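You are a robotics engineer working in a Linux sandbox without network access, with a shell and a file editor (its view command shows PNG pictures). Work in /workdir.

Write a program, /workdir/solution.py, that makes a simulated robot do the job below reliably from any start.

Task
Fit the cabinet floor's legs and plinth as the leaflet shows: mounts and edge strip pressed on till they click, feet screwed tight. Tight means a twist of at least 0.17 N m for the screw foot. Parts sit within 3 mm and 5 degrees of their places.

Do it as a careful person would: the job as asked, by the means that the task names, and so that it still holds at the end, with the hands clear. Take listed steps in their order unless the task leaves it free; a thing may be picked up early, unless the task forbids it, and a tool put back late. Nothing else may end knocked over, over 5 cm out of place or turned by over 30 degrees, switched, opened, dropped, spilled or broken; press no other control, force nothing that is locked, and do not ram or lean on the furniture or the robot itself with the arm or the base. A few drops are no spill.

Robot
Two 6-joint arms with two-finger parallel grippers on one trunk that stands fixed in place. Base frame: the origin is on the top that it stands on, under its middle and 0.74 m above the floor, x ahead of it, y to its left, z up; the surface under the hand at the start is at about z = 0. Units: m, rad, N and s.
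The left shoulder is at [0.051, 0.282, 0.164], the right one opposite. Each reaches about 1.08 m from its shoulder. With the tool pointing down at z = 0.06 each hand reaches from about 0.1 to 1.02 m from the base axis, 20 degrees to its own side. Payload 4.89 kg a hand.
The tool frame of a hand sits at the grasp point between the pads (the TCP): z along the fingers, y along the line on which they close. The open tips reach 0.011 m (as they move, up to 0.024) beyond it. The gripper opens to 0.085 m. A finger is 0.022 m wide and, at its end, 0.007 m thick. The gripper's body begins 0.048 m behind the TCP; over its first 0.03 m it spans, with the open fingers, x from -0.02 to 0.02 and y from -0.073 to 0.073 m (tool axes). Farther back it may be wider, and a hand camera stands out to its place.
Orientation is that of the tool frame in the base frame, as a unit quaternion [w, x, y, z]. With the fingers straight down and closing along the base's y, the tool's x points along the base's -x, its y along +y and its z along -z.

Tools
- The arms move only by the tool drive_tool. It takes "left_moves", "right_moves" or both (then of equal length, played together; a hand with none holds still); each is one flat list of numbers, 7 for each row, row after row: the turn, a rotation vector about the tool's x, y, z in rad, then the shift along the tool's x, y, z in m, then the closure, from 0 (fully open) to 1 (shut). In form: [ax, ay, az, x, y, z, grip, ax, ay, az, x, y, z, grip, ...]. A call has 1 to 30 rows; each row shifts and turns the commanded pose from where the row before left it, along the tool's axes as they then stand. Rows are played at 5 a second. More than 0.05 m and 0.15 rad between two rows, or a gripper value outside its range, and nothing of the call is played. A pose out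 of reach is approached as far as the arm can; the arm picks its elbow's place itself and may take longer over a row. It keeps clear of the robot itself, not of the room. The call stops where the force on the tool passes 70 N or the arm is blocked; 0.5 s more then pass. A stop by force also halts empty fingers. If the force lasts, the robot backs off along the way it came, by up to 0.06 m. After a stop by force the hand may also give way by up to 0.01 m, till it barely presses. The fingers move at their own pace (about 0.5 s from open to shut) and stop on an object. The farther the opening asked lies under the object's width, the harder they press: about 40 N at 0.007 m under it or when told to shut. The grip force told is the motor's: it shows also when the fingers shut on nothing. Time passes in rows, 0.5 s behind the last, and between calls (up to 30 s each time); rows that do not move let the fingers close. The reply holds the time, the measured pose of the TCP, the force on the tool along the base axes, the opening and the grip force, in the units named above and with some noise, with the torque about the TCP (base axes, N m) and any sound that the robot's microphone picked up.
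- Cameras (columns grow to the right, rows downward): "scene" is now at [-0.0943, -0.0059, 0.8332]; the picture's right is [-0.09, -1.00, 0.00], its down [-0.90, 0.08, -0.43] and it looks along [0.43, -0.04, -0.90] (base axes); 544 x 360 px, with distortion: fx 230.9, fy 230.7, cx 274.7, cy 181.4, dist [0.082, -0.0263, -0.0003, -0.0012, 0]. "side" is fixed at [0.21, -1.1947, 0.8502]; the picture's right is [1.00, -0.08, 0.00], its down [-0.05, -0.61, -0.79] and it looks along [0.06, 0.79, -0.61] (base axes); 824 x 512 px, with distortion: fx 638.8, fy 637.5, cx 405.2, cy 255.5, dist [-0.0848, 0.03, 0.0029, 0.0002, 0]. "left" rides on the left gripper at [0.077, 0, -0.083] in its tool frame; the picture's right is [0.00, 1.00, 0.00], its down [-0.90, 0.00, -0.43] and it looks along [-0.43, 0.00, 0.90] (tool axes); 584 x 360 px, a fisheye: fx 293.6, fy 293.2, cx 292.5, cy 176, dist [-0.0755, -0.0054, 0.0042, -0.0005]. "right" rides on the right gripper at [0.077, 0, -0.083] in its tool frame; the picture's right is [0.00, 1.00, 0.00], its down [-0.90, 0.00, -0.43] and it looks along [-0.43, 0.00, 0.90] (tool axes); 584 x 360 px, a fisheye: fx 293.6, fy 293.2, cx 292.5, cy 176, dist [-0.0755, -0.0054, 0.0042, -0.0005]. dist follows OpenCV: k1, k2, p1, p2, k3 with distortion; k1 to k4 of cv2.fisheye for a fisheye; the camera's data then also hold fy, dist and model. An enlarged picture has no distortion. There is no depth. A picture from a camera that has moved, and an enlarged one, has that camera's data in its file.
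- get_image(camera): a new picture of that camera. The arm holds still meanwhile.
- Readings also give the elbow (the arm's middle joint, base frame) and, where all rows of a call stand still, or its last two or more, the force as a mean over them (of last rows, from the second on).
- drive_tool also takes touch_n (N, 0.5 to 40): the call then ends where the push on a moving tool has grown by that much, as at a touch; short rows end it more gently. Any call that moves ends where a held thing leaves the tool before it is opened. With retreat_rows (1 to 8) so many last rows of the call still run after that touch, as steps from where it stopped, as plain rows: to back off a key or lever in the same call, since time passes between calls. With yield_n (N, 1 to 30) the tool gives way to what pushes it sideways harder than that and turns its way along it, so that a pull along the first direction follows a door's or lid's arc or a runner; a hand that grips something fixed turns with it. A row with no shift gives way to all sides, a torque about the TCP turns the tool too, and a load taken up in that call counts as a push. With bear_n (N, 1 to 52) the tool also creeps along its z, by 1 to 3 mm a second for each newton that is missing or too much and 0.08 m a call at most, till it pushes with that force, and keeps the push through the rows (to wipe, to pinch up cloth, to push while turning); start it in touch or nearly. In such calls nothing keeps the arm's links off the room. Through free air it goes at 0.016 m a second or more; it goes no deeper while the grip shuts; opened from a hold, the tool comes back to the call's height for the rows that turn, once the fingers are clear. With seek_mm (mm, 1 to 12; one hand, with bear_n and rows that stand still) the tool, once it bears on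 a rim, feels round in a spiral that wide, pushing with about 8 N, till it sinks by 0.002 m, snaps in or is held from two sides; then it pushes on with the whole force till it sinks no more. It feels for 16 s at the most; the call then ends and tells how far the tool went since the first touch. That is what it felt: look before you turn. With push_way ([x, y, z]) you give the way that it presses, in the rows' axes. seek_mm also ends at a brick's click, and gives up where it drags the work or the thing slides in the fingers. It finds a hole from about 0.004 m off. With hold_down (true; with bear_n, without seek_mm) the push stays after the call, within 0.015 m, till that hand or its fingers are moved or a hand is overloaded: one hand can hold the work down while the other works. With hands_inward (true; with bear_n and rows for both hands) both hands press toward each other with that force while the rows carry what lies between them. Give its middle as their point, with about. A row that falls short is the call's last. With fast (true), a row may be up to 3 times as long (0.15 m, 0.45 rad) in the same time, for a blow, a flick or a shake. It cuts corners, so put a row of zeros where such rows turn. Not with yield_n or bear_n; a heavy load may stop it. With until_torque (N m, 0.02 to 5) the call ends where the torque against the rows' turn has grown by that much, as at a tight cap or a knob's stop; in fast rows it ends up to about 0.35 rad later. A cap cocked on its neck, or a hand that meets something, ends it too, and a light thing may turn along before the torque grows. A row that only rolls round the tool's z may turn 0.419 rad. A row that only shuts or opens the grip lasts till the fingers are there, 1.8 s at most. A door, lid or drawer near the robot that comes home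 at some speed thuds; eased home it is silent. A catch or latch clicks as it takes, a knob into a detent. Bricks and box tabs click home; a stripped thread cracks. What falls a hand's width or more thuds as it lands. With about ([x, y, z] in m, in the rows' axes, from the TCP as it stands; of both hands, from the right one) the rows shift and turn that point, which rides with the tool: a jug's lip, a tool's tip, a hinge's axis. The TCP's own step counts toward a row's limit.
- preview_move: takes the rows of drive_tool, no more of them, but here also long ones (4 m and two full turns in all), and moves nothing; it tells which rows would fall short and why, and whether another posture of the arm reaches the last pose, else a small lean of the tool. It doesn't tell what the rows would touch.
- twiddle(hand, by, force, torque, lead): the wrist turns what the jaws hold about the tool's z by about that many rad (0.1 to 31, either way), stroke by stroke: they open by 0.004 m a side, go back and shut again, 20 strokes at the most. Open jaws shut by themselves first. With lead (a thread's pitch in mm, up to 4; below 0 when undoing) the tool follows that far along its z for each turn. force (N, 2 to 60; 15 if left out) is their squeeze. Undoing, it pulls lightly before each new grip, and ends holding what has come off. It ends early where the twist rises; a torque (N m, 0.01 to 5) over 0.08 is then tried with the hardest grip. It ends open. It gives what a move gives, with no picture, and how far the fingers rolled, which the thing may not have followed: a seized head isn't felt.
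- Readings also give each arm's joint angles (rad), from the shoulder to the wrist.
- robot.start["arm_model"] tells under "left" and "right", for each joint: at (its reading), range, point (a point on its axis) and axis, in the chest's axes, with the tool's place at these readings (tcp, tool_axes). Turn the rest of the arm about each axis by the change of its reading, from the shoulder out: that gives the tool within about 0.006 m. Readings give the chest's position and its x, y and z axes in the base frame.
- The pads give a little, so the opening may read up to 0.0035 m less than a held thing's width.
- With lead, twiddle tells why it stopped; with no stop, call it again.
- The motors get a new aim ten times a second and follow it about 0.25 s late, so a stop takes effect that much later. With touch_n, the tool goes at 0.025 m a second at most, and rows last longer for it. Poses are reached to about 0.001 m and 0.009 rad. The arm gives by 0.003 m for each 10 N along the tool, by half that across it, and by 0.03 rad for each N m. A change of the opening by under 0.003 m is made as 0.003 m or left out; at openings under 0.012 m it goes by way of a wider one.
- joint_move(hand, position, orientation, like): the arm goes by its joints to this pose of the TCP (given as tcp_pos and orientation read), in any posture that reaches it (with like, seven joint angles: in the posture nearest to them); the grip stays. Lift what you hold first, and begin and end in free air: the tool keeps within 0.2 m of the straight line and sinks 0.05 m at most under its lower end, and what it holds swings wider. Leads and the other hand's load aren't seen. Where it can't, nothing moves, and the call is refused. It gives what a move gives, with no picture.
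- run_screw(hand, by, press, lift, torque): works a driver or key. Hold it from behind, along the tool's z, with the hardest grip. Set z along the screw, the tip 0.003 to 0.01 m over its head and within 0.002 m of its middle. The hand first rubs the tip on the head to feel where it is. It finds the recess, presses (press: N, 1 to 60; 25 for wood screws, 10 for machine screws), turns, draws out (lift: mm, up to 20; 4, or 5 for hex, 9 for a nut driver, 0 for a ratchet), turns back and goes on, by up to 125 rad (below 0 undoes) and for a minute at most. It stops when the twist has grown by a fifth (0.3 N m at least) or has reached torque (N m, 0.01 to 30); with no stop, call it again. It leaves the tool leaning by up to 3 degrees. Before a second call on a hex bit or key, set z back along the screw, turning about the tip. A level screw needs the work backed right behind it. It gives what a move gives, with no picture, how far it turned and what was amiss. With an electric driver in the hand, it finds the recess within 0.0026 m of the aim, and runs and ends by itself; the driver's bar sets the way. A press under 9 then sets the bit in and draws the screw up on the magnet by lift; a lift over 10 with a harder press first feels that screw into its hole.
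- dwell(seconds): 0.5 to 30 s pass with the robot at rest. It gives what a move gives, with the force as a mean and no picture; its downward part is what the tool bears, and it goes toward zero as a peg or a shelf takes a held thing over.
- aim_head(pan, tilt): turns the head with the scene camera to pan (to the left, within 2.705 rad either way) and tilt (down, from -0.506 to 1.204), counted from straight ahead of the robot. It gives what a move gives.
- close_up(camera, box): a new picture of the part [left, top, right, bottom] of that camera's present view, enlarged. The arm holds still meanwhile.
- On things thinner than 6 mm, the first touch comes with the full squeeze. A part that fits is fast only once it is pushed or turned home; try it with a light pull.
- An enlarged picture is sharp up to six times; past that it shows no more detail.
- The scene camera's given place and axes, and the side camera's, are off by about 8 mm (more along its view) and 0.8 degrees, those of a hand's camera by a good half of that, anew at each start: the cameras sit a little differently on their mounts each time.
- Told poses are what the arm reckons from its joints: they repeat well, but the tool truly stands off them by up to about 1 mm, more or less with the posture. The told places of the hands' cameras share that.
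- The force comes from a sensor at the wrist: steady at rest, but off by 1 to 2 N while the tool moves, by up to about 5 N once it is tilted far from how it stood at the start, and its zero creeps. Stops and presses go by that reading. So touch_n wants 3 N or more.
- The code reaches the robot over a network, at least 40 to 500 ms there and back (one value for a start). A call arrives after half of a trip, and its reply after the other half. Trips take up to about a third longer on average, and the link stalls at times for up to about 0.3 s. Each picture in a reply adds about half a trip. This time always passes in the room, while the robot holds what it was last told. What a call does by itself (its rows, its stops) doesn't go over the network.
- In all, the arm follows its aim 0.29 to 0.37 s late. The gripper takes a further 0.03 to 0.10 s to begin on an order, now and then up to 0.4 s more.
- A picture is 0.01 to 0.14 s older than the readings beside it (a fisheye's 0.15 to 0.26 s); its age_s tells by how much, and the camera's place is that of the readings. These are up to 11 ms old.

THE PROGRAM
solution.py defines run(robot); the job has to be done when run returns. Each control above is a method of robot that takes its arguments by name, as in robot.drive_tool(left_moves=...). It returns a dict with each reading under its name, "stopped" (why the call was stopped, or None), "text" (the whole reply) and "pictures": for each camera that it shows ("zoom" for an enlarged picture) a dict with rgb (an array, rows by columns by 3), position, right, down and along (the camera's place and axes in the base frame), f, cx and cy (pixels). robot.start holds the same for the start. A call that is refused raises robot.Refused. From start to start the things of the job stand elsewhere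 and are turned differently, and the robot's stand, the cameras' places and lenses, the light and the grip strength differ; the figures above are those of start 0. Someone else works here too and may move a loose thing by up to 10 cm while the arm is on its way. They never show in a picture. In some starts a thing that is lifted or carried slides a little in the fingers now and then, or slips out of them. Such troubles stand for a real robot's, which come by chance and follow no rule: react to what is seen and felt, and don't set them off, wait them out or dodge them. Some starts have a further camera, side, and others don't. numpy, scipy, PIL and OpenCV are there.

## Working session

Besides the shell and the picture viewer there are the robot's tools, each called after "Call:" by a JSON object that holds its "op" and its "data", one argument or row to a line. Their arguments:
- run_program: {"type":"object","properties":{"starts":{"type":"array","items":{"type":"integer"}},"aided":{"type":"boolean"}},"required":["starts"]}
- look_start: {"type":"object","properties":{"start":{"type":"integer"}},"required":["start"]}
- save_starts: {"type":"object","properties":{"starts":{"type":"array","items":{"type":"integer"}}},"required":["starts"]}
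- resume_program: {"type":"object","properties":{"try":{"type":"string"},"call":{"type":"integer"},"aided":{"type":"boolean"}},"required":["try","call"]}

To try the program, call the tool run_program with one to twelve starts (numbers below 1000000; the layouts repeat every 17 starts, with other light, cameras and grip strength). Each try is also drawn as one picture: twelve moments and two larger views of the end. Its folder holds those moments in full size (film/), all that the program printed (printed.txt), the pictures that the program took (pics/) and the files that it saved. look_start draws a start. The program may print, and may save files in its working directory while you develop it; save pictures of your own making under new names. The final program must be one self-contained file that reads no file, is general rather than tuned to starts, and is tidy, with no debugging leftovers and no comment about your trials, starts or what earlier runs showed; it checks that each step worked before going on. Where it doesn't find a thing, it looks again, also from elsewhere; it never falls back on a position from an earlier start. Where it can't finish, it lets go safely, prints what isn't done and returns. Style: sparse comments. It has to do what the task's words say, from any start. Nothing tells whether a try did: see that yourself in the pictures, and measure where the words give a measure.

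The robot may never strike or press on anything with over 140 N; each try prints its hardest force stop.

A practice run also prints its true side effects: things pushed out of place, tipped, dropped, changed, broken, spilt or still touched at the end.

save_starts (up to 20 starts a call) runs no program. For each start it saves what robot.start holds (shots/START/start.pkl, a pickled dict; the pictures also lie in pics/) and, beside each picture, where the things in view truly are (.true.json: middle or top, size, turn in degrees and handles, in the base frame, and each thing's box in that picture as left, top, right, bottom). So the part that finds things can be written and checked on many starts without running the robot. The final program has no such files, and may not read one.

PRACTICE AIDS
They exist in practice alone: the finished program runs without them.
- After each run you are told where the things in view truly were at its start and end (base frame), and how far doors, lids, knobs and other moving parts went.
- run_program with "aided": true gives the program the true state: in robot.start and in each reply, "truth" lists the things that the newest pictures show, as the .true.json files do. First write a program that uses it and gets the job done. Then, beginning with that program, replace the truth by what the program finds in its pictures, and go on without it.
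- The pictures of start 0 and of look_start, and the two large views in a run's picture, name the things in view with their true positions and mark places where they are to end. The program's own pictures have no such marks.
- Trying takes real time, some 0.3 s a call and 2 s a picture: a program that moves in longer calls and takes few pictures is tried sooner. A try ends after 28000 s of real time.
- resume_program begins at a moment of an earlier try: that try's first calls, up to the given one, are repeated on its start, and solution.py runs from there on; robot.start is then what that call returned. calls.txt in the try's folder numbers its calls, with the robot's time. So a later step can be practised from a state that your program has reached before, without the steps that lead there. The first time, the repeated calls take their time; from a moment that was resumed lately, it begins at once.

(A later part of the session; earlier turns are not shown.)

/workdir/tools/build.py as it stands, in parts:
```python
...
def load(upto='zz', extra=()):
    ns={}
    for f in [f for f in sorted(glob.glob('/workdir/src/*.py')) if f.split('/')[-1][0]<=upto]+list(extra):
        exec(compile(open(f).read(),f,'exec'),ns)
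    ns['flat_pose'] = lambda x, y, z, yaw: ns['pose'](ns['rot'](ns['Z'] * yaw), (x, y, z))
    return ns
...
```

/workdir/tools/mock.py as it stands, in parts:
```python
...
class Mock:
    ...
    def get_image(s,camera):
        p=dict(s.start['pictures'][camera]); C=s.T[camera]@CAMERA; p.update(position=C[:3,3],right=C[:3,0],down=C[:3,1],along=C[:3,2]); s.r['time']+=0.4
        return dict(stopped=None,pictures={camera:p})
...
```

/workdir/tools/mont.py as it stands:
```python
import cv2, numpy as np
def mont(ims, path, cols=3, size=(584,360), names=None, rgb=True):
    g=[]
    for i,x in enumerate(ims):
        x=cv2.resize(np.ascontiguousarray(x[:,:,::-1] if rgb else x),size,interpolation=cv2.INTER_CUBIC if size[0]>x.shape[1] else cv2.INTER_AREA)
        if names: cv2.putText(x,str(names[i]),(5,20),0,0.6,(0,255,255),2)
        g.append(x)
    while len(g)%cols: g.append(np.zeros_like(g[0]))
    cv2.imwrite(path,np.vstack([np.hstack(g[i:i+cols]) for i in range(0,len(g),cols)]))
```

```bash
cd /workdir && cmp solution.py /tmp/final_064.py && cat > /tmp/chk.py <<'E'
import numpy as np
R={
180:((.348,-.161,100),[(.396,-.046),(.433,-.253)],(.438,-.145),(.439,-.145)),
181:((.295,.014,9),[(.201,-.068),(.409,-.037)],(.309,-.077),(.309,-.077)),
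182:((.329,.15,-90),[(.261,.046),(.262,.256)],(.237,.149),(.237,.149)),
183:((.261,-.013,180),[(.365,.055),(.155,.053)],(.261,.079),(.261,.079)),
184:((.247,-.074,-28),[(.309,-.182),(.123,-.085)],(.204,-.156),(.204,-.156)),
185:((.332,.141,0),[(.228,.073),(.438,.074)],(.333,.049),(.333,.049)),
186:((.287,.016,-1.4),[(.181,-.049),(.391,-.054)],(.286,-.076),(.286,-.076)),
187:((.275,-.05,-9),[(.161,-.1),(.368,-.133)],(.26,-.141),(.26,-.141)),
188:((.23,-.171,-13.4),[(.316,-.261),(.112,-.212)],(.208,-.26),(.207,-.26)),
189:((.27,.164,-85),[(.212,.054),(.194,.262)],(.178,.157),(.178,.157)),
190:((.328,-.151,-90),[(.261,-.256),(.261,-.046)],(.237,-.151),(.237,-.151)),
191:((.283,-.094,175.6),[(.393,-.035),(.183,-.019)],(.29,-.003),(.29,-.002))}
for k,(p,c,b,s) in R.items():
    a=np.radians(p[2]); M=np.array([[np.cos(a),np.sin(a)],[-np.sin(a),np.cos(a)]])
    f=lambda q:1000*M@(np.array(q)-p[:2])
    print(k,'clips',[np.round(f(x)-(np.sign(f(x)[0])*105,-65.4),1).tolist() for x in c],'board',np.round(f(b)-(0,-90.2),1),'strip',np.round(f(s)-(0,-90.2),1))
E
python /tmp/chk.py; ls runs/064_start189; cat runs/064_start189/printed.txt
```

```text
180 clips [[-0.1, -1.8], [-0.4, -2.3]] board [ 0.1 -1.2] strip [-0.  -2.2]
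181 clips [[-0.7, -0.9], [-0.4, -2.8]] board [-0.4 -1.9] strip [-0.4 -1.9]
182 clips [[-1.0, -2.6], [-1.0, -1.6]] board [ 1.  -1.8] strip [ 1.  -1.8]
183 clips [[1.0, -2.6], [1.0, -0.6]] board [ 0.  -1.8] strip [ 0.  -1.8]
184 clips [[0.4, -0.9], [0.7, -2.5]] board [ 0.5 -2.4] strip [ 0.5 -2.4]
185 clips [[1.0, -2.6], [1.0, -1.6]] board [ 1.  -1.8] strip [ 1.  -1.8]
186 clips [[0.6, -2.2], [0.7, -2.0]] board [ 1.2 -1.8] strip [ 1.2 -1.8]
187 clips [[0.2, -1.8], [-0.2, -2.0]] board [-0.6 -2. ] strip [-0.6 -2. ]
188 clips [[-0.5, -2.2], [-0.3, -1.8]] board [-0.8 -1.5] strip [-1.7 -1.7]
189 clips [[-0.5, -2.0], [0.7, -1.8]] board [-1.  -2.1] strip [-1.  -2.1]
190 clips [[0.0, -1.6], [0.0, -1.6]] board [-0.  -0.8] strip [-0.  -0.8]
191 clips [[-0.1, -1.9], [0.5, -1.7]] board [ 0.  -1.1] strip [ 0.1 -2.1]
calls.txt
film
film.png
pics
printed.txt
solution.py
Setback: the left arm was held up (stopped in row 6 (left hand): the held thing left the tool; the commanded pose is now the measured one)
Setback: the right arm was held up (stopped in row 5 (right hand): the held thing left the tool; the commanded pose is now the measured one)
All parts are fitted.
```

View /workdir/runs/064_start189/film.png

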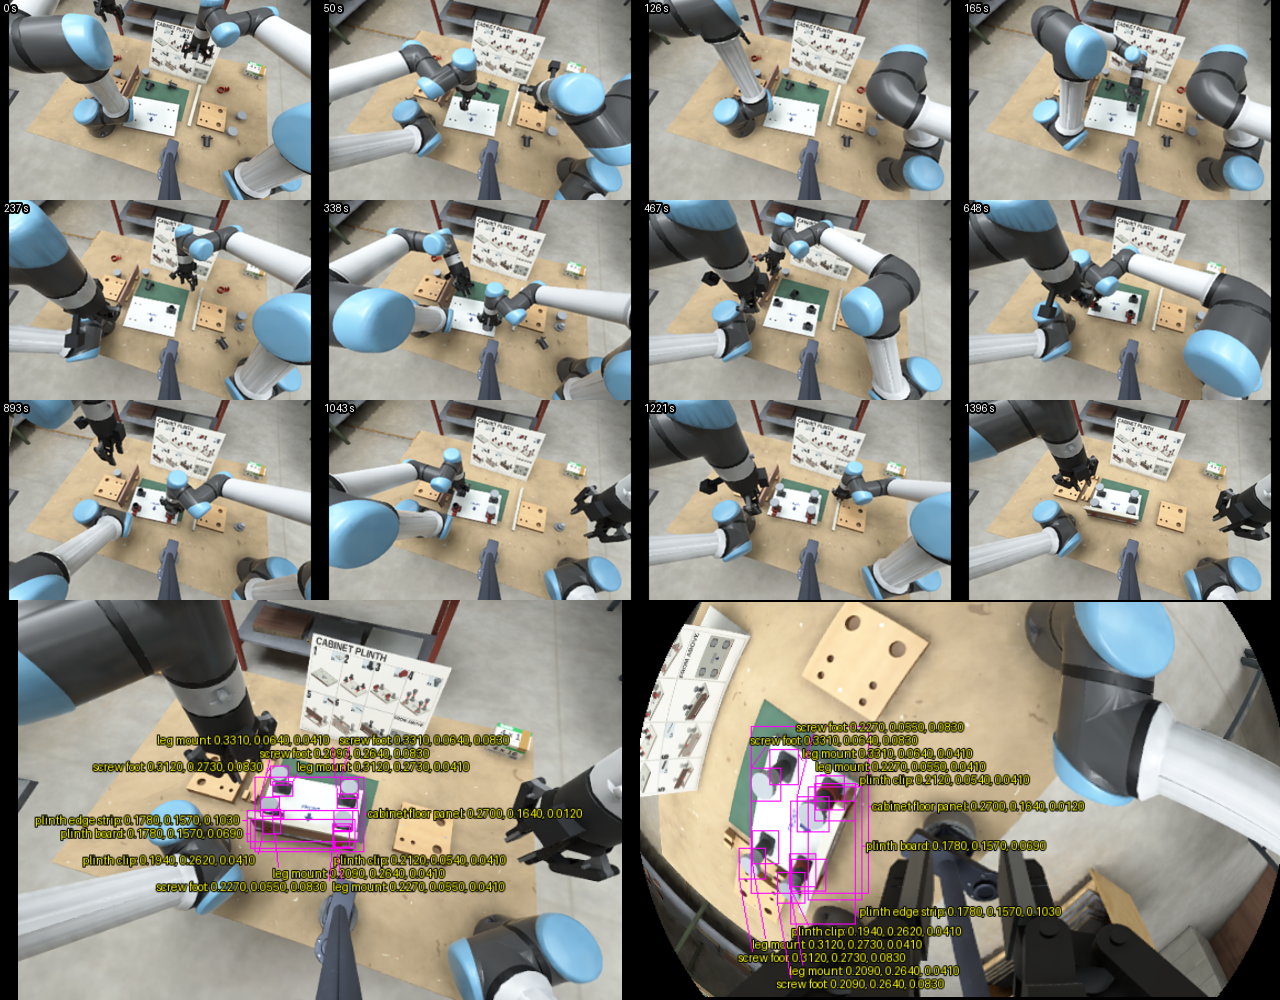

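Call:
{"op": "run_program", "data": {
  "starts": [192,193,194,195,196,197,198,199,200,201,202,203]
}}

```text
start 192: the program ran to its end; ended at 996 s after 515 calls; force stops 0; side effects: none; picture: runs/065_start192/film.png
truly, at the start (base frame, m): cabinet floor panel middle [0.33, 0.05, 0.012], turned -90.0 degrees; plinth clip middle [0.514, 0.324, 0.015], turned -71.0 degrees; plinth clip middle [0.119, -0.241, 0.015], turned -26.0 degrees; plinth board middle [0.34, 0.26, 0.047], turned 0.0 degrees; leg mount middle [0.173, 0.315, 0.02], turned -17.0 degrees; screw foot middle [0.179, 0.501, 0.028], turned -106.0 degrees; leg mount middle [0.47, -0.216, 0.02], turned 149.0 degrees; screw foot middle [0.255, -0.325, 0.036], turned -90.0 degrees; leg mount middle [0.43, 0.443, 0.02], turned 128.0 degrees; screw foot middle [0.137, 0.131, 0.028], turned 163.0 degrees; leg mount middle [0.071, -0.111, 0.02], turned -34.0 degrees; screw foot middle [0.432, -0.387, 0.028], turned 64.0 degrees; plinth edge strip middle [0.261, -0.147, 0.008], turned -5.0 degrees; leaflet middle [0.628, 0.011, 0.133], turned -92.0 degrees; taped screw carton middle [0.71, -0.5, 0.03], turned -98.0 degrees
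truly, at the end (base frame, m): cabinet floor panel middle [0.329, 0.05, 0.012], turned -90.0 degrees; plinth clip middle [0.262, 0.156, 0.041], turned -91.0 degrees; plinth clip middle [0.261, -0.054, 0.041], turned -91.0 degrees; plinth board middle [0.237, 0.05, 0.069], turned 90.0 degrees; leg mount middle [0.278, 0.156, 0.041], turned -91.0 degrees; screw foot middle [0.278, 0.156, 0.083], turned 118.0 degrees; leg mount middle [0.382, 0.155, 0.041], turned -91.0 degrees; screw foot middle [0.382, 0.155, 0.083], turned -17.0 degrees; leg mount middle [0.38, -0.055, 0.041], turned 89.0 degrees; screw foot middle [0.38, -0.055, 0.083], turned -175.0 degrees; leg mount middle [0.276, -0.055, 0.041], turned 89.0 degrees; screw foot middle [0.276, -0.055, 0.083], turned 78.0 degrees; plinth edge strip middle [0.237, 0.05, 0.103], turned -90.0 degrees
All parts are fitted.

start 193: the program ran to its end; ended at 1354 s after 542 calls; force stops 0; side effects: none; picture: runs/065_start193/film.png
truly, at the start (base frame, m): cabinet floor panel middle [0.304, -0.064, 0.012], turned 91.0 degrees; plinth clip middle [0.546, 0.259, 0.015], turned 160.0 degrees; plinth clip middle [0.448, -0.534, 0.015], turned 84.0 degrees; plinth board middle [0.29, 0.11, 0.047], turned 0.0 degrees; leg mount middle [0.112, 0.286, 0.02], turned -47.0 degrees; screw foot middle [0.105, 0.188, 0.02], turned -83.0 degrees; leg mount middle [0.368, -0.283, 0.025], turned 102.0 degrees; screw foot middle [0.08, -0.549, 0.02], turned -100.0 degrees; leg mount middle [0.11, 0.082, 0.02], turned -165.0 degrees; screw foot middle [0.35, 0.299, 0.028], turned 17.0 degrees; leg mount middle [0.248, -0.324, 0.034], turned -102.0 degrees; screw foot middle [0.393, -0.393, 0.028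], turned 103.0 degrees; plinth edge strip middle [0.29, -0.31, 0.008], turned 0.0 degrees; leaflet middle [0.601, -0.079, 0.133], turned -97.0 degrees; taped screw carton middle [0.66, -0.65, 0.03], turned -98.0 degrees
truly, at the end (base frame, m): cabinet floor panel middle [0.303, -0.064, 0.012], turned 91.0 degrees; plinth clip middle [0.368, 0.042, 0.041], turned 91.0 degrees; plinth clip middle [0.373, -0.168, 0.041], turned 91.0 degrees; plinth board middle [0.395, -0.063, 0.069], turned 91.0 degrees; leg mount middle [0.253, -0.171, 0.041], turned -90.0 degrees; screw foot middle [0.253, -0.171, 0.083], turned -16.0 degrees; leg mount middle [0.249, 0.04, 0.041], turned -90.0 degrees; screw foot middle [0.357, -0.168, 0.083], turned 131.0 degrees; leg mount middle [0.353, 0.042, 0.041], turned -90.0 degrees; screw foot middle [0.249, 0.04, 0.083], turned 28.0 degrees; leg mount middle [0.357, -0.168, 0.041], turned -90.0 degrees; screw foot middle [0.353, 0.042, 0.083], turned 174.0 degrees; plinth edge strip middle [0.395, -0.063, 0.103], turned 91.0 degrees
Setback: a clip is not where it was
All parts are fitted.

start 194: the program ran to its end; ended at 1251 s after 574 calls; force stops 0; side effects: none; picture: runs/065_start194/film.png
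truly, at the start (base frame, m): cabinet floor panel middle [0.31, -0.109, 0.012], turned -170.0 degrees; plinth clip middle [0.545, 0.216, 0.015], turned 54.0 degrees; plinth clip middle [0.622, -0.477, 0.015], turned -73.0 degrees; plinth board middle [0.34, 0.06, 0.047], turned 0.0 degrees; leg mount middle [0.173, 0.253, 0.02], turned -129.0 degrees; screw foot middle [0.091, 0.105, 0.028], turned 98.0 degrees; leg mount middle [0.446, -0.578, 0.02], turned -4.0 degrees; screw foot middle [0.288, -0.288, 0.031], turned 1.0 degrees; leg mount middle [0.414, 0.138, 0.02], turned -144.0 degrees; screw foot middle [0.294, 0.341, 0.028], turned -86.0 degrees; leg mount middle [0.218, -0.387, 0.027], turned -53.0 degrees; screw foot middle [0.366, -0.595, 0.028], turned 65.0 degrees; plinth edge strip middle [0.34, -0.36, 0.008], turned 0.0 degrees; leaflet middle [0.634, -0.212, 0.133], turned -93.0 degrees; taped screw carton middle [0.71, -0.7, 0.03], turned -98.0 degrees
truly, at the end (base frame, m): cabinet floor panel middle [0.309, -0.109, 0.012], turned -171.0 degrees; plinth clip middle [0.402, -0.025, 0.041], turned -171.0 degrees; plinth clip middle [0.195, -0.059, 0.041], turned -171.0 degrees; plinth board middle [0.295, -0.018, 0.069], turned 9.0 degrees; leg mount middle [0.405, -0.04, 0.041], turned -171.0 degrees; screw foot middle [0.214, -0.177, 0.083], turned 73.0 degrees; leg mount middle [0.421, -0.143, 0.041], turned -172.0 degrees; screw foot middle [0.405, -0.04, 0.083], turned 37.0 degrees; leg mount middle [0.197, -0.074, 0.041], turned -172.0 degrees; screw foot middle [0.197, -0.074, 0.083], turned -155.0 degrees; leg mount middle [0.214, -0.177, 0.041], turned -172.0 degrees; screw foot middle [0.421, -0.143, 0.083], turned 147.0 degrees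; plinth edge strip middle [0.295, -0.018, 0.103], turned 9.0 degrees
All parts are fitted.

start 195: the program ran to its end; ended at 1143 s after 565 calls; force stops 0; side effects: none; picture: runs/065_start195/film.png
truly, at the start (base frame, m): cabinet floor panel middle [0.33, -0.05, 0.012], turned -90.0 degrees; plinth clip middle [0.556, 0.286, 0.015], turned 89.0 degrees; plinth clip middle [0.575, -0.311, 0.015], turned -8.0 degrees; plinth board middle [0.34, 0.16, 0.047], turned 0.0 degrees; leg mount middle [0.308, 0.404, 0.02], turned -12.0 degrees; screw foot middle [0.185, 0.275, 0.028], turned -55.0 degrees; leg mount middle [0.4, -0.286, 0.029], turned 179.0 degrees; screw foot middle [0.034, -0.262, 0.028], turned -156.0 degrees; leg mount middle [0.167, 0.011, 0.02], turned -121.0 degrees; screw foot middle [0.4, 0.383, 0.028], turned 3.0 degrees; leg mount middle [0.228, -0.261, 0.031], turned -173.0 degrees; screw foot middle [0.166, -0.527, 0.028], turned 21.0 degrees; plinth edge strip middle [0.34, -0.26, 0.008], turned 0.0 degrees; leaflet middle [0.655, -0.027, 0.133], turned -92.0 degrees
truly, at the end (base frame, m): cabinet floor panel middle [0.33, -0.05, 0.012], turned -90.0 degrees; plinth clip middle [0.263, 0.056, 0.041], turned -91.0 degrees; plinth clip middle [0.263, -0.155, 0.041], turned -91.0 degrees; plinth board middle [0.239, -0.05, 0.069], turned 90.0 degrees; leg mount middle [0.382, -0.155, 0.041], turned -91.0 degrees; screw foot middle [0.382, 0.055, 0.083], turned -76.0 degrees; leg mount middle [0.382, 0.055, 0.041], turned -91.0 degrees; screw foot middle [0.278, 0.055, 0.083], turned -104.0 degrees; leg mount middle [0.278, 0.055, 0.041], turned 89.0 degrees; screw foot middle [0.278, -0.155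, 0.083], turned -18.0 degrees; leg mount middle [0.278, -0.155, 0.041], turned -91.0 degrees; screw foot middle [0.382, -0.155, 0.083], turned 56.0 degrees; plinth edge strip middle [0.238, -0.049, 0.103], turned 90.0 degrees
Setback: the right arm was held up (stopped in row 9 (right hand): the held thing left the tool; the commanded pose is now the measured one)
Setback: a foot was not gripped well
Setback: the right arm was held up (stopped in row 6 (right hand): the held thing left the tool; the commanded pose is now the measured one)
All parts are fitted.

start 196: the program ran to its end; ended at 1151 s after 579 calls; force stops 0; side effects: none; picture: runs/065_start196/film.png
truly, at the start (base frame, m): cabinet floor panel middle [0.213, -0.012, 0.012], turned -95.0 degrees; plinth clip middle [0.461, 0.332, 0.015], turned 176.0 degrees; plinth clip middle [0.406, -0.275, 0.015], turned -170.0 degrees; plinth board middle [0.34, 0.21, 0.047], turned 0.0 degrees; leg mount middle [0.285, 0.437, 0.02], turned 81.0 degrees; screw foot middle [0.359, 0.523, 0.028], turned -53.0 degrees; leg mount middle [0.484, -0.392, 0.02], turned -178.0 degrees; screw foot middle [0.249, -0.49, 0.028], turned -116.0 degrees; leg mount middle [0.345, 0.29, 0.044], turned -90.0 degrees; screw foot middle [0.606, 0.337, 0.028], turned 129.0 degrees; leg mount middle [0.451, -0.005, 0.021], turned 122.0 degrees; screw foot middle [0.411, -0.368, 0.02], turned 133.0 degrees; plinth edge strip middle [0.34, -0.21, 0.008], turned 0.0 degrees; leaflet middle [0.637, 0.03, 0.133], turned -85.0 degrees; taped screw carton middle [0.71, -0.55, 0.03], turned -98.0 degrees
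truly, at the end (base frame, m): cabinet floor panel middle [0.272, -0.015, 0.012], turned -95.0 degrees; plinth clip middle [0.214, 0.095, 0.041], turned -95.0 degrees; plinth clip middle [0.196, -0.115, 0.041], turned -95.0 degrees; plinth board middle [0.181, -0.009, 0.069], turned 85.0 degrees; leg mount middle [0.212, -0.116, 0.041], turned -95.0 degrees; screw foot middle [0.211, -0.116, 0.083], turned 121.0 degrees; leg mount middle [0.229, 0.094, 0.041], turned -96.0 degrees; screw foot middle [0.315, -0.124, 0.083], turned 12.0 degrees; leg mount middle [0.333, 0.085, 0.041], turned -96.0 degrees; screw foot middle [0.333, 0.085, 0.083], turned 101.0 degrees; leg mount middle [0.315, -0.124, 0.041], turned 86.0 degrees; screw foot middle [0.229, 0.094, 0.083], turned -79.0 degrees; plinth edge strip middle [0.18, -0.009, 0.103], turned -95.0 degrees
Setback: the right arm was held up (stopped in row 6 (right hand): the held thing left the tool; the commanded pose is now the measured one)
All parts are fitted.

start 197: the program ran to its end; ended at 1231 s after 537 calls; force stops 0; side effects: none; picture: runs/065_start197/film.png
truly, at the start (base frame, m): cabinet floor panel middle [0.349, -0.161, 0.012], turned 100.0 degrees; plinth clip middle [0.489, 0.134, 0.015], turned 62.0 degrees; plinth clip middle [0.414, -0.456, 0.015], turned 173.0 degrees; plinth board middle [0.34, 0.06, 0.047], turned 0.0 degrees; leg mount middle [0.182, -0.133, 0.02], turned 99.0 degrees; screw foot middle [0.104, 0.086, 0.028], turned -134.0 degrees; leg mount middle [0.527, -0.458, 0.02], turned 119.0 degrees; screw foot middle [0.424, -0.598, 0.028], turned -77.0 degrees; leg mount middle [0.272, 0.295, 0.02], turned 61.0 degrees; screw foot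 middle [0.625, 0.13, 0.028], turned 17.0 degrees; leg mount middle [0.184, -0.248, 0.02], turned 25.0 degrees; screw foot middle [0.152, -0.567, 0.028], turned -78.0 degrees; plinth edge strip middle [0.357, -0.374, 0.008], turned -6.0 degrees; leaflet middle [0.655, -0.186, 0.133], turned -91.0 degrees; taped screw carton middle [0.71, -0.7, 0.03], turned -98.0 degrees
truly, at the end (base frame, m): cabinet floor panel middle [0.349, -0.161, 0.012], turned 101.0 degrees; plinth clip middle [0.395, -0.046, 0.041], turned 100.0 degrees; plinth clip middle [0.434, -0.252, 0.041], turned 100.0 degrees; plinth board middle [0.438, -0.143, 0.069], turned 101.0 degrees; leg mount middle [0.38, -0.048, 0.041], turned 100.0 degrees; screw foot middle [0.419, -0.255, 0.083], turned -122.0 degrees; leg mount middle [0.317, -0.274, 0.041], turned -80.0 degrees; screw foot middle [0.38, -0.048, 0.083], turned 14.0 degrees; leg mount middle [0.419, -0.255, 0.041], turned -80.0 degrees; screw foot middle [0.278, -0.067, 0.083], turned 28.0 degrees; leg mount middle [0.278, -0.067, 0.041], turned -80.0 degrees; screw foot middle [0.317, -0.274, 0.083], turned 64.0 degrees; plinth edge strip middle [0.439, -0.143, 0.103], turned -79.0 degrees
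Setback: the fingers met something on the way to a foot
All parts are fitted.

start 198: the program ran to its end; ended at 1142 s after 525 calls; force stops 0; side effects: none; picture: runs/065_start198/film.png
truly, at the start (base frame, m): cabinet floor panel middle [0.296, 0.013, 0.012], turned 9.0 degrees; plinth clip middle [0.552, 0.356, 0.015], turned -49.0 degrees; plinth clip middle [0.498, -0.316, 0.015], turned 163.0 degrees; plinth board middle [0.34, 0.26, 0.047], turned 0.0 degrees; leg mount middle [0.276, 0.289, 0.045], turned 0.0 degrees; screw foot middle [0.201, 0.425, 0.028], turned 116.0 degrees; leg mount middle [0.243, -0.428, 0.02], turned 56.0 degrees; screw foot middle [0.355, -0.394, 0.028], turned -62.0 degrees; leg mount middle [0.309, 0.538, 0.02], turned 170.0 degrees; screw foot middle [0.402, 0.475, 0.028], turned 61.0 degrees; leg mount middle [0.17, -0.338, 0.02], turned -17.0 degrees; screw foot middle [0.556, -0.22, 0.028], turned 167.0 degrees; plinth edge strip middle [0.225, -0.15, 0.008], turned 3.0 degrees; leaflet middle [0.649, 0.053, 0.133], turned -97.0 degrees
truly, at the end (base frame, m): cabinet floor panel middle [0.295, 0.017, 0.012], turned 9.0 degrees; plinth clip middle [0.409, -0.033, 0.041], turned 9.0 degrees; plinth clip middle [0.202, -0.066, 0.041], turned 9.0 degrees; plinth board middle [0.309, -0.074, 0.069], turned 9.0 degrees; leg mount middle [0.406, -0.018, 0.041], turned -172.0 degrees; screw foot middle [0.183, 0.052, 0.083], turned 162.0 degrees; leg mount middle [0.199, -0.051, 0.041], turned 8.0 degrees; screw foot middle [0.391, 0.084, 0.083], turned 16.0 degrees; leg mount middle [0.391, 0.084, 0.041], turned 8.0 degrees; screw foot middle [0.199, -0.051, 0.083], turned -27.0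 degrees; leg mount middle [0.183, 0.052, 0.041], turned -172.0 degrees; screw foot middle [0.406, -0.018, 0.083], turned -159.0 degrees; plinth edge strip middle [0.309, -0.074, 0.103], turned 9.0 degrees
Setback: the left arm was held up (stopped in row 4 (left hand): the held thing left the tool; the commanded pose is now the measured one)
Setback: the left arm was held up (stopped in row 6 (left hand): the held thing left the tool; the commanded pose is now the measured one)
All parts are fitted.

start 199: the program ran to its end; ended at 1113 s after 514 calls; force stops 0; side effects: none; picture: runs/065_start199/film.png
truly, at the start (base frame, m): cabinet floor panel middle [0.33, 0.15, 0.012], turned -90.0 degrees; plinth clip middle [0.511, 0.425, 0.015], turned -34.0 degrees; plinth clip middle [0.047, -0.116, 0.015], turned 84.0 degrees; plinth board middle [0.34, 0.36, 0.047], turned 0.0 degrees; leg mount middle [0.255, 0.44, 0.044], turned -90.0 degrees; screw foot middle [0.146, 0.522, 0.028], turned -165.0 degrees; leg mount middle [0.469, -0.246, 0.02], turned -100.0 degrees; screw foot middle [0.34, -0.299, 0.028], turned 30.0 degrees; leg mount middle [0.147, 0.176, 0.02], turned -23.0 degrees; screw foot middle [0.406, 0.524, 0.028], turned -165.0 degrees; leg mount middle [0.437, -0.183, 0.02], turned -37.0 degrees; screw foot middle [0.345, -0.225, 0.036], turned -90.0 degrees; plinth edge strip middle [0.327, -0.058, 0.008], turned 0.0 degrees; leaflet middle [0.622, 0.08, 0.133], turned -92.0 degrees
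truly, at the end (base frame, m): cabinet floor panel middle [0.33, 0.151, 0.012], turned -90.0 degrees; plinth clip middle [0.262, 0.256, 0.041], turned -90.0 degrees; plinth clip middle [0.263, 0.046, 0.041], turned -90.0 degrees; plinth board middle [0.238, 0.15, 0.069], turned -90.0 degrees; leg mount middle [0.383, 0.046, 0.041], turned -91.0 degrees; screw foot middle [0.277, 0.256, 0.083], turned 105.0 degrees; leg mount middle [0.277, 0.256, 0.041], turned -91.0 degrees; screw foot middle [0.382, 0.256, 0.083], turned 100.0 degrees; leg mount middle [0.279, 0.046, 0.041], turned -90.0 degrees; screw foot middle [0.383, 0.046, 0.083], turned 139.0 degrees; leg mount middle [0.382, 0.256, 0.041], turned -90.0 degrees; screw foot middle [0.279, 0.046, 0.083], turned -67.0 degrees; plinth edge strip middle [0.238, 0.15, 0.103], turned 90.0 degrees
All parts are fitted.

start 200: the program ran to its end; ended at 1046 s after 526 calls; force stops 0; side effects: none; picture: runs/065_start200/film.png
truly, at the start (base frame, m): cabinet floor panel middle [0.261, -0.012, 0.012], turned -180.0 degrees; plinth clip middle [0.546, 0.201, 0.015], turned 95.0 degrees; plinth clip middle [0.476, -0.392, 0.015], turned 45.0 degrees; plinth board middle [0.34, 0.16, 0.047], turned 0.0 degrees; leg mount middle [0.527, 0.293, 0.02], turned 38.0 degrees; screw foot middle [0.187, 0.343, 0.028], turned -138.0 degrees; leg mount middle [0.275, -0.521, 0.02], turned -63.0 degrees; screw foot middle [0.178, -0.48, 0.02], turned -39.0 degrees; leg mount middle [0.423, 0.336, 0.02], turned -12.0 degrees; screw foot middle [0.335, 0.405, 0.02], turned 28.0 degrees; leg mount middle [0.183, -0.302, 0.02], turned 138.0 degrees; screw foot middle [0.105, -0.203, 0.028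], turned 88.0 degrees; plinth edge strip middle [0.34, -0.26, 0.008], turned 0.0 degrees; leaflet middle [0.634, -0.12, 0.133], turned -88.0 degrees; taped screw carton middle [0.71, -0.6, 0.03], turned -98.0 degrees
truly, at the end (base frame, m): cabinet floor panel middle [0.261, -0.013, 0.012], turned 180.0 degrees; plinth clip middle [0.367, 0.054, 0.041], turned 179.0 degrees; plinth clip middle [0.157, 0.055, 0.041], turned 179.0 degrees; plinth board middle [0.261, 0.079, 0.069], turned 0.0 degrees; leg mount middle [0.367, 0.039, 0.041], turned 179.0 degrees; screw foot middle [0.366, -0.065, 0.083], turned -142.0 degrees; leg mount middle [0.156, -0.064, 0.041], turned -1.0 degrees; screw foot middle [0.156, -0.064, 0.083], turned 8.0 degrees; leg mount middle [0.366, -0.065, 0.041], turned -1.0 degrees; screw foot middle [0.157, 0.04, 0.083], turned 94.0 degrees; leg mount middle [0.157, 0.04, 0.041], turned 179.0 degrees; screw foot middle [0.367, 0.039, 0.083], turned 138.0 degrees; plinth edge strip middle [0.261, 0.079, 0.103], turned 0.0 degrees
All parts are fitted.

start 201: the program ran to its end; ended at 1090 s after 549 calls; force stops 0; side effects: none; picture: runs/065_start201/film.png
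truly, at the start (base frame, m): cabinet floor panel middle [0.247, -0.074, 0.012], turned -28.0 degrees; plinth clip middle [0.511, 0.215, 0.015], turned -133.0 degrees; plinth clip middle [0.245, -0.576, 0.015], turned -118.0 degrees; plinth board middle [0.34, 0.11, 0.047], turned 0.0 degrees; leg mount middle [0.186, 0.153, 0.02], turned 26.0 degrees; screw foot middle [0.117, 0.302, 0.028], turned -81.0 degrees; leg mount middle [0.527, -0.374, 0.02], turned 97.0 degrees; screw foot middle [0.477, -0.462, 0.028], turned 83.0 degrees; leg mount middle [0.345, 0.19, 0.044], turned -90.0 degrees; screw foot middle [0.293, 0.366, 0.028], turned 169.0 degrees; leg mount middle [0.27, -0.284, 0.028], turned -19.0 degrees; screw foot middle [0.419, -0.403, 0.02], turned 83.0 degrees; plinth edge strip middle [0.256, -0.316, 0.008], turned 7.0 degrees; leaflet middle [0.642, -0.11, 0.133], turned -85.0 degrees; taped screw carton middle [0.71, -0.65, 0.03], turned -98.0 degrees
truly, at the end (base frame, m): cabinet floor panel middle [0.247, -0.075, 0.012], turned -27.0 degrees; plinth clip middle [0.31, -0.182, 0.041], turned -28.0 degrees; plinth clip middle [0.122, -0.087, 0.041], turned -28.0 degrees; plinth board middle [0.205, -0.156, 0.069], turned -27.0 degrees; leg mount middle [0.129, -0.073, 0.041], turned -28.0 degrees; screw foot middle [0.129, -0.073, 0.083], turned -57.0 degrees; leg mount middle [0.317, -0.169, 0.041], turned -28.0 degrees; screw foot middle [0.364, -0.076, 0.083], turned 158.0 degrees; leg mount middle [0.364, -0.076, 0.041], turned 152.0 degrees; screw foot middle [0.176, 0.019, 0.083], turned 99.0 degrees; leg mount middle [0.176, 0.019, 0.041], turned 152.0 degrees; screw foot middle [0.317, -0.169, 0.083], turned -82.0 degrees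; plinth edge strip middle [0.205, -0.157, 0.103], turned -27.0 degrees
All parts are fitted.

start 202: the program ran to its end; ended at 1121 s after 583 calls; force stops 0; side effects: none; picture: runs/065_start202/film.png
truly, at the start (base frame, m): cabinet floor panel middle [0.332, 0.142, 0.012], turned 0.0 degrees; plinth clip middle [0.304, 0.627, 0.015], turned 137.0 degrees; plinth clip middle [0.485, -0.154, 0.015], turned 96.0 degrees; plinth board middle [0.34, 0.36, 0.047], turned 0.0 degrees; leg mount middle [0.255, 0.44, 0.044], turned -90.0 degrees; screw foot middle [0.187, 0.542, 0.028], turned 108.0 degrees; leg mount middle [0.3, -0.067, 0.02], turned 60.0 degrees; screw foot middle [0.345, -0.324, 0.028], turned -7.0 degrees; leg mount middle [0.146, 0.313, 0.02], turned -143.0 degrees; screw foot middle [0.468, 0.492, 0.028], turned 6.0 degrees; leg mount middle [0.194, -0.211, 0.02], turned 11.0 degrees; screw foot middle [0.401, -0.053, 0.028], turned -8.0 degrees; plinth edge strip middle [0.157, -0.148, 0.008], turned 81.0 degrees; taped screw carton middle [0.71, -0.4, 0.03], turned -98.0 degrees; leaflet middle [0.632, 0.131, 0.133], turned -82.0 degrees
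truly, at the end (base frame, m): cabinet floor panel middle [0.307, 0.108, 0.012], turned 18.0 degrees; plinth clip middle [0.228, 0.011, 0.041], turned 18.0 degrees; plinth clip middle [0.427, 0.077, 0.041], turned 18.0 degrees; plinth board middle [0.336, 0.021, 0.069], turned 18.0 degrees; leg mount middle [0.423, 0.091, 0.041], turned -163.0 degrees; screw foot middle [0.224, 0.025, 0.083], turned 111.0 degrees; leg mount middle [0.39, 0.19, 0.041], turned -163.0 degrees; screw foot middle [0.191, 0.124, 0.083], turned 73.0 degrees; leg mount middle [0.224, 0.025, 0.041], turned 17.0 degrees; screw foot middle [0.39, 0.19, 0.083], turned -13.0 degrees; leg mount middle [0.191, 0.124, 0.041], turned 18.0 degrees; screw foot middle [0.423, 0.091, 0.083], turned 31.0 degrees; plinth edge strip middle [0.336, 0.021, 0.103], turned -161.0 degrees
Setback: a foot was not gripped well
All parts are fitted.

start 203: the program ran to its end; ended at 1158 s after 522 calls; force stops 0; side effects: none; picture: runs/065_start203/film.png
truly, at the start (base frame, m): cabinet floor panel middle [0.287, 0.015, 0.012], turned -2.0 degrees; plinth clip middle [0.493, 0.343, 0.015], turned -178.0 degrees; plinth clip middle [0.632, -0.239, 0.015], turned 61.0 degrees; plinth board middle [0.34, 0.26, 0.047], turned 0.0 degrees; leg mount middle [0.186, 0.388, 0.02], turned 122.0 degrees; screw foot middle [0.202, 0.504, 0.028], turned 99.0 degrees; leg mount middle [0.507, -0.243, 0.02], turned -50.0 degrees; screw foot middle [0.255, -0.384, 0.028], turned 47.0 degrees; leg mount middle [0.261, 0.177, 0.023], turned -82.0 degrees; screw foot middle [0.345, 0.425, 0.036], turned -90.0 degrees; leg mount middle [0.15, -0.184, 0.028], turned -155.0 degrees; screw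 foot middle [0.146, -0.266, 0.028], turned 165.0 degrees; plinth edge strip middle [0.276, -0.155, 0.008], turned -2.0 degrees; taped screw carton middle [0.71, -0.5, 0.03], turned -98.0 degrees; leaflet middle [0.617, 0.066, 0.133], turned -91.0 degrees
truly, at the end (base frame, m): cabinet floor panel middle [0.287, 0.014, 0.012], turned -1.0 degrees; plinth clip middle [0.181, -0.05, 0.041], turned -1.0 degrees; plinth clip middle [0.391, -0.055, 0.041], turned -2.0 degrees; plinth board middle [0.285, -0.077, 0.069], turned -1.0 degrees; leg mount middle [0.184, 0.069, 0.041], turned 177.0 degrees; screw foot middle [0.184, 0.069, 0.083], turned 90.0 degrees; leg mount middle [0.394, 0.064, 0.041], turned -2.0 degrees; screw foot middle [0.181, -0.035, 0.083], turned 72.0 degrees; leg mount middle [0.181, -0.035, 0.041], turned 179.0 degrees; screw foot middle [0.394, 0.064, 0.083], turned -141.0 degrees; leg mount middle [0.391, -0.04, 0.041], turned 178.0 degrees; screw foot middle [0.391, -0.04, 0.083], turned -154.0 degrees; plinth edge strip middle [0.285, -0.078, 0.103], turned -1.0 degrees
Setback: the right arm was held up (stopped in row 7 (right hand): the held thing left the tool; the commanded pose is now the measured one)
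Setback: the fingers met something on the way to a strip
All parts are fitted.
```

```bash
cd /workdir; grep -c '"""' solution.py; grep -c '^\s*#' solution.py; grep -n -i -E 'trial|start [0-9]|debug|layout|open\(|pickle|truth|earlier|sleep' solution.py | cut -c1-140
```

```text
122
19
661:def ranked(trials):
662:    return sorted(trials, key=lambda trial: -trial[0])
667:    before, spread, trials = things[0].T, np.array([1e-4, 1e-4, 1e-4, 0.005, 1e-4, 1e-4]), []
672:            trials.append((2 * found - sought - 15 * bool(far), body))
673:    for thing, seen in zip(things, ranked(trials)[0][1]):
942:        trials = ranked(layers.best(turned(kind, rest, 0.012)) for rest in rests)
943:        things = [fitted(*trial) for trial in trials[:3] if trial[0] > trials[0][0] - 0.12]
951:            things += [fitted(*trial) for trial in ranked(aligned(rest, T, layers) for rest in kind.rests[1:])[:2]]
1773:            trial = Thing(thing.kind, T @ pose(rot(Y * angle), drop * down) @ hand.hold)
1774:            score = support(fit([trial], views, blockers, spread * (WIDER if doubt else 1), 0.005, axes))
1775:            best = max(best, (score - doubt, trial.T), key=lambda b: b[0])
1968:        slots, trials, views = [slot for slot in (self.board, self.strip) if slot.part], [], []
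1977:            trials.append((score - 10 * max(body[0].T[:3, 2] @ self.panel.T[:3, 1] - 0.015, 0), body))
1978:        score, body = ranked(trials)[0]
```

```bash
cd /workdir && d=runs/065_start202; ls $d $d/film; ls $d/pics | wc -l; head -5 $d/calls.txt | cut -c1-300; grep -n -i -E "stop|heard|touch" $d/calls.txt | cut -c1-200 | head -10; ls $d/pics | head
```

```text
runs/065_start202:
calls.txt
film
film.png
pics
printed.txt
solution.py

runs/065_start202/film:
00_0s.png
01_46s.png
02_101s.png
03_146s.png
04_207s.png
05_285s.png
06_353s.png
07_485s.png
08_669s.png
09_831s.png
10_970s.png
11_1121s.png
290
1 2.0 s drive_tool
2 3.3 s drive_tool
3 9.1 s drive_tool
4 9.1 s get_image
5 15.9 s drive_tool
000_left.json
000_left.png
000_right.json
000_right.png
000_scene.json
000_scene.png
000_side.json
000_side.png
005_left.json
005_left.png
```

View /workdir/runs/065_start202/film.png

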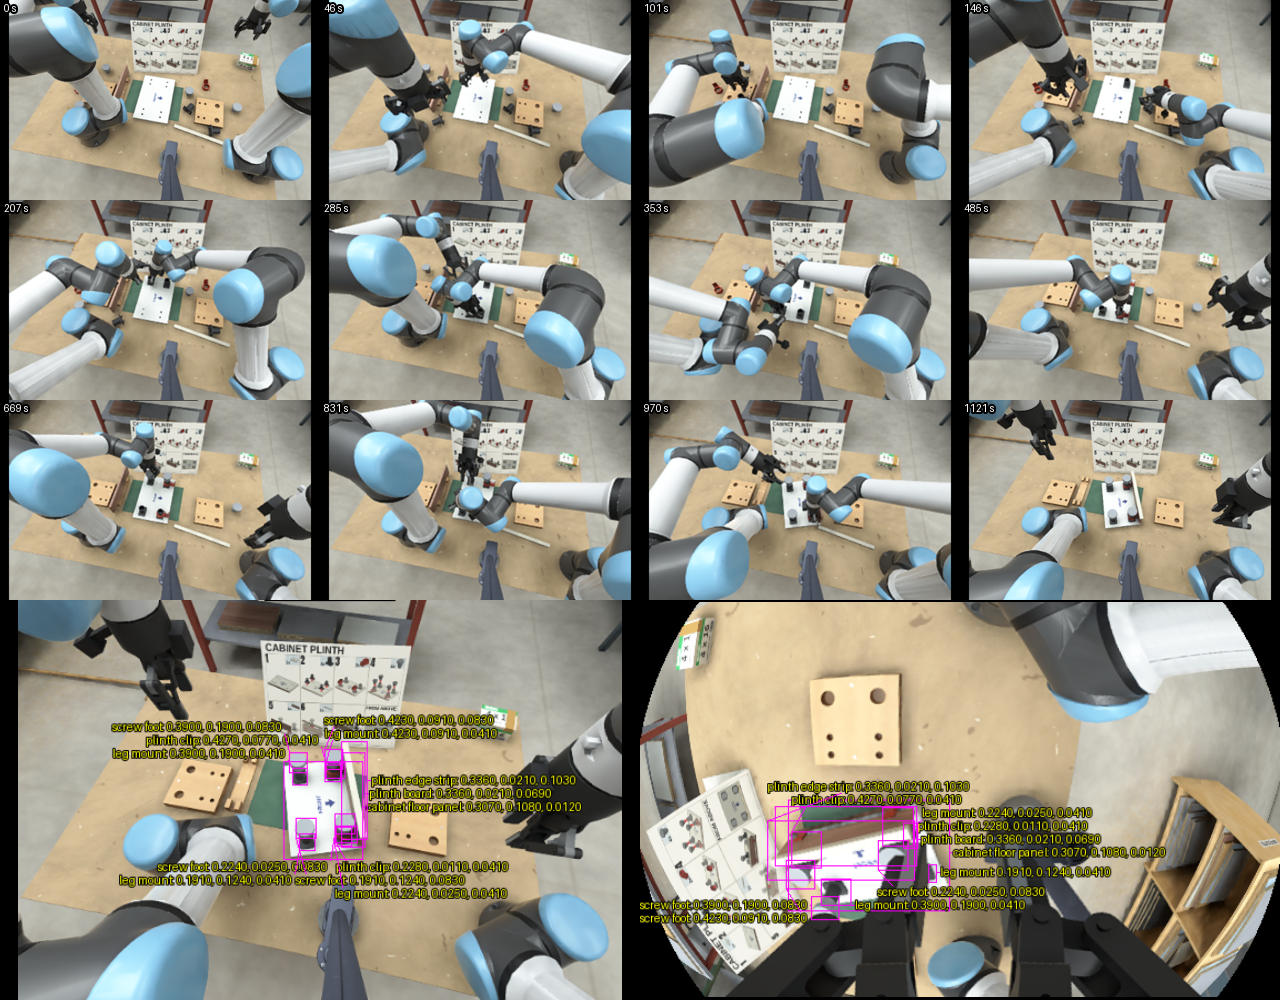

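```bash
cd /workdir && cat > /tmp/v.py <<'E'
import sys,glob,json; sys.path[:0]=['/workdir/tools']
from mont import mont
import cv2,os
d='runs/065_start202'
calls=[l.split() for l in open(d+'/calls.txt')]
im=[(int(c[0]),float(c[1])) for c in calls if c[3]=='get_image']
pics=sorted(f for f in glob.glob(d+'/pics/*.png') if not os.path.basename(f).startswith('000'))
print(len(im),len(pics))
sel=[(c,t,f) for (c,t),f in zip(im,pics) if 640<t<985]
print([(c,t) for c,t,f in sel])
a,b=map(float,sys.argv[1:3]); sel=[s for s in sel if a<s[1]<b]
os.remove('v/a.png')
mont([cv2.imread(f)[:,:,::-1] for c,t,f in sel],'v/a.png',6,(292,180),['%d %.0fs'%(c,t) for c,t,f in sel])
E
python /tmp/v.py 640 985
```

```text
141 141
[(342, 681.4), (344, 686.2), (351, 696.6), (353, 700.3), (355, 702.4), (357, 709.1), (363, 721.4), (366, 727.2), (367, 727.4), (369, 729.3), (370, 729.5), (375, 735.8), (378, 744.8), (405, 805.1), (407, 809.9), (414, 824.8), (417, 830.9), (418, 831.0), (420, 833.0), (421, 833.1), (426, 839.6), (429, 848.6), (455, 907.9), (458, 912.9), (465, 927.4), (467, 929.6), (469, 934.0), (473, 942.9), (474, 943.0), (476, 945.3), (477, 945.4), (479, 947.5), (480, 947.6), (486, 957.5), (488, 961.4)]
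```

View /workdir/v/a.png

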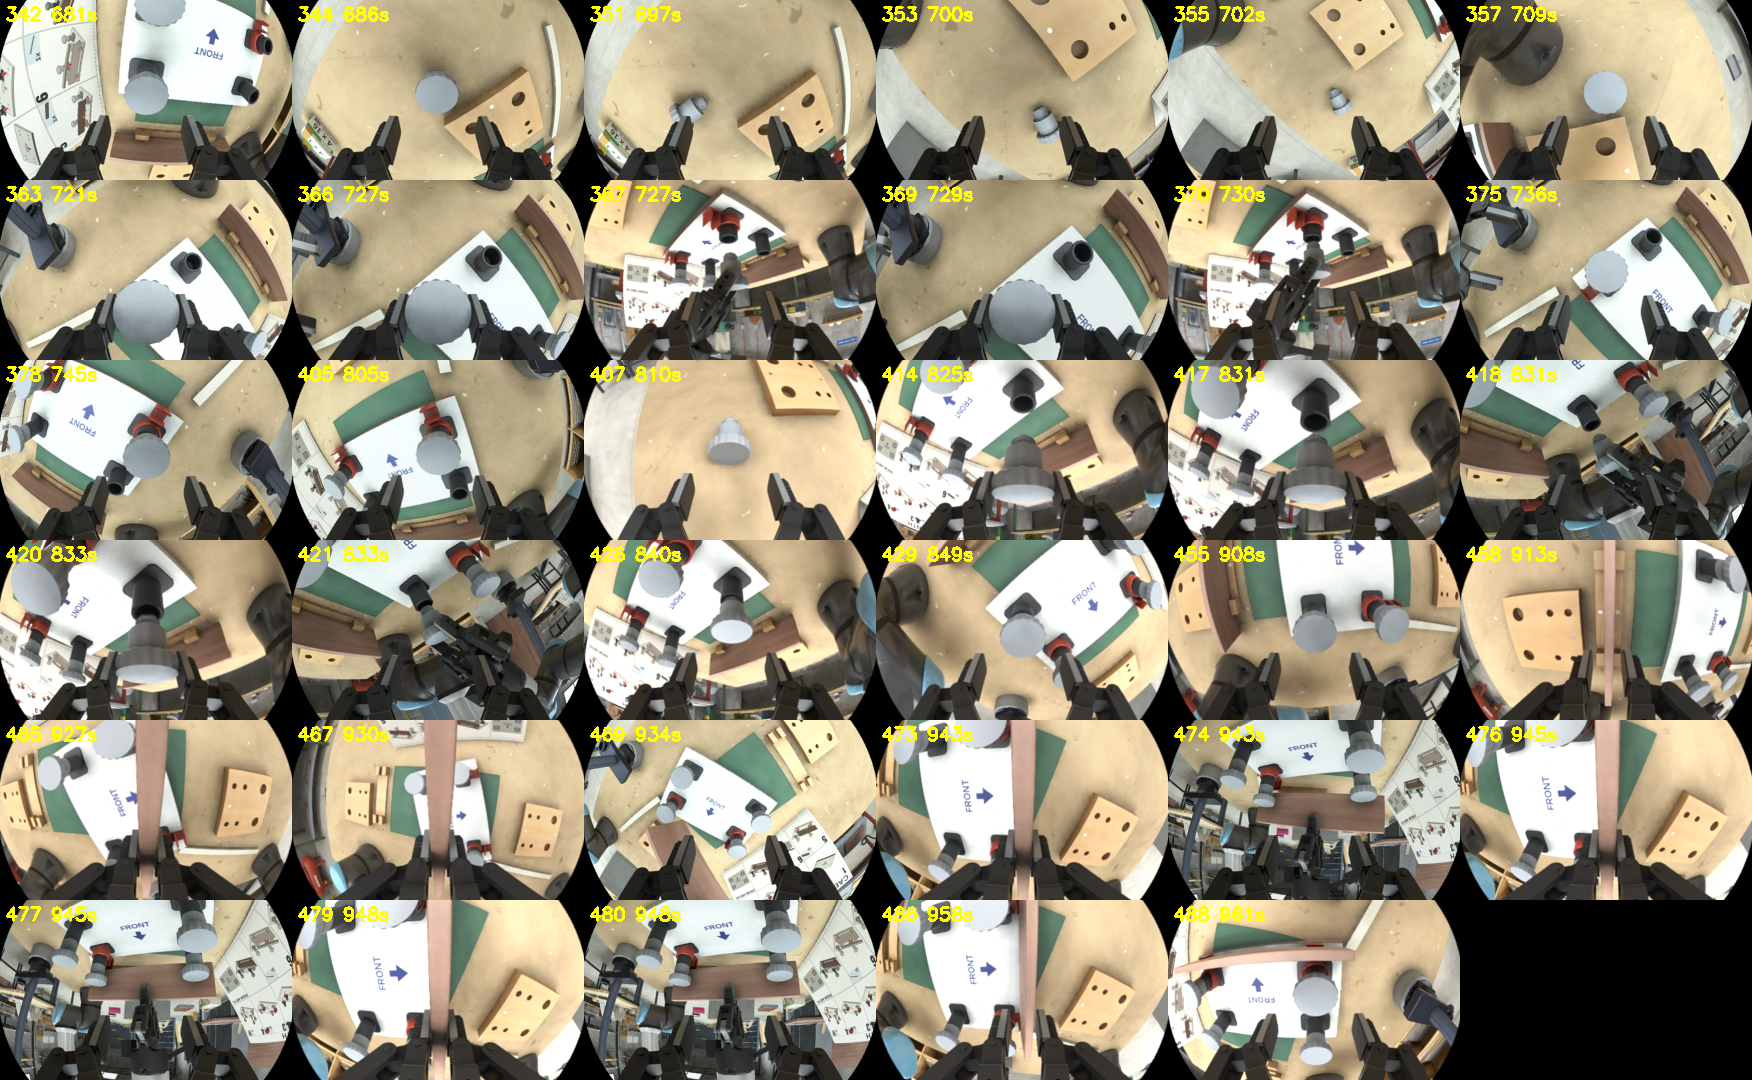

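```bash
cd /workdir && sed -n 453,470p runs/065_start202/calls.txt; python - <<'E'
import json,glob,os
pics=sorted(f for f in glob.glob('/workdir/runs/065_start202/pics/*.json') if not os.path.basename(f).startswith('000'))
calls=[int(l.split()[0]) for l in open('/workdir/runs/065_start202/calls.txt') if 'get_image' in l]
for c,f in zip(calls,pics):
    if 455<=c<=469: j=json.load(open(f)); print(c,os.path.basename(f),{k:j[k] for k in j if k in('position','along','right')})
E
cat > solution.py <<'E'
def run(robot):
    s = robot.start
    for k in s:
        if 'tcp' in k or 'joint' in k or 'force' in k or 'gap' in k or k in ('time', 'stopped'): print(k, s[k])
    for cam in 'scene', 'side':
        try: r = robot.get_image(camera=cam)
        except robot.Refused: continue
        print(cam, [(t['name'][:12], t['centre'], t['yaw'], t.get('tilt')) for t in r.get('truth') or [] if 'panel' in t['name'] or 'board' in t['name']])
E
```

```text
453 905.9 s drive_tool
454 907.8 s drive_tool
455 907.9 s get_image
456 910.5 s drive_tool
457 912.8 s drive_tool
458 912.9 s get_image
459 914.5 s drive_tool
460 917.9 s drive_tool
461 919.0 s drive_tool
462 921.1 s drive_tool
463 924.4 s drive_tool
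464 927.4 s drive_tool
465 927.4 s get_image
466 929.6 s drive_tool
467 929.6 s get_image
468 933.9 s drive_tool
469 934.0 s get_image
470 937.5 s drive_tool
455 506_right.json {'position': [0.3028, 0.1871, 0.2607], 'right': [-0.0998, -0.995, 0.0071], 'along': [-0.424, 0.0361, -0.905]}
458 509_right.json {'position': [0.4177, 0.361, 0.2346], 'right': [0.0016, -0.9999, -0.0132], 'along': [-0.4368, 0.0112, -0.8995]}
465 517_right.json {'position': [0.4095, 0.0508, 0.274], 'right': [-0.0113, -0.9998, -0.0156], 'along': [-0.4223, 0.0189, -0.9062]}
467 519_right.json {'position': [0.3878, 0.0488, 0.4225], 'right': [0.1141, -0.9614, -0.2505], 'along': [-0.1478, 0.2329, -0.9612]}
469 521_left.json {'position': [0.2048, 0.2451, 0.4048], 'right': [0.6322, 0.7749, 0.001], 'along': [0.3343, -0.2716, -0.9025]}
```

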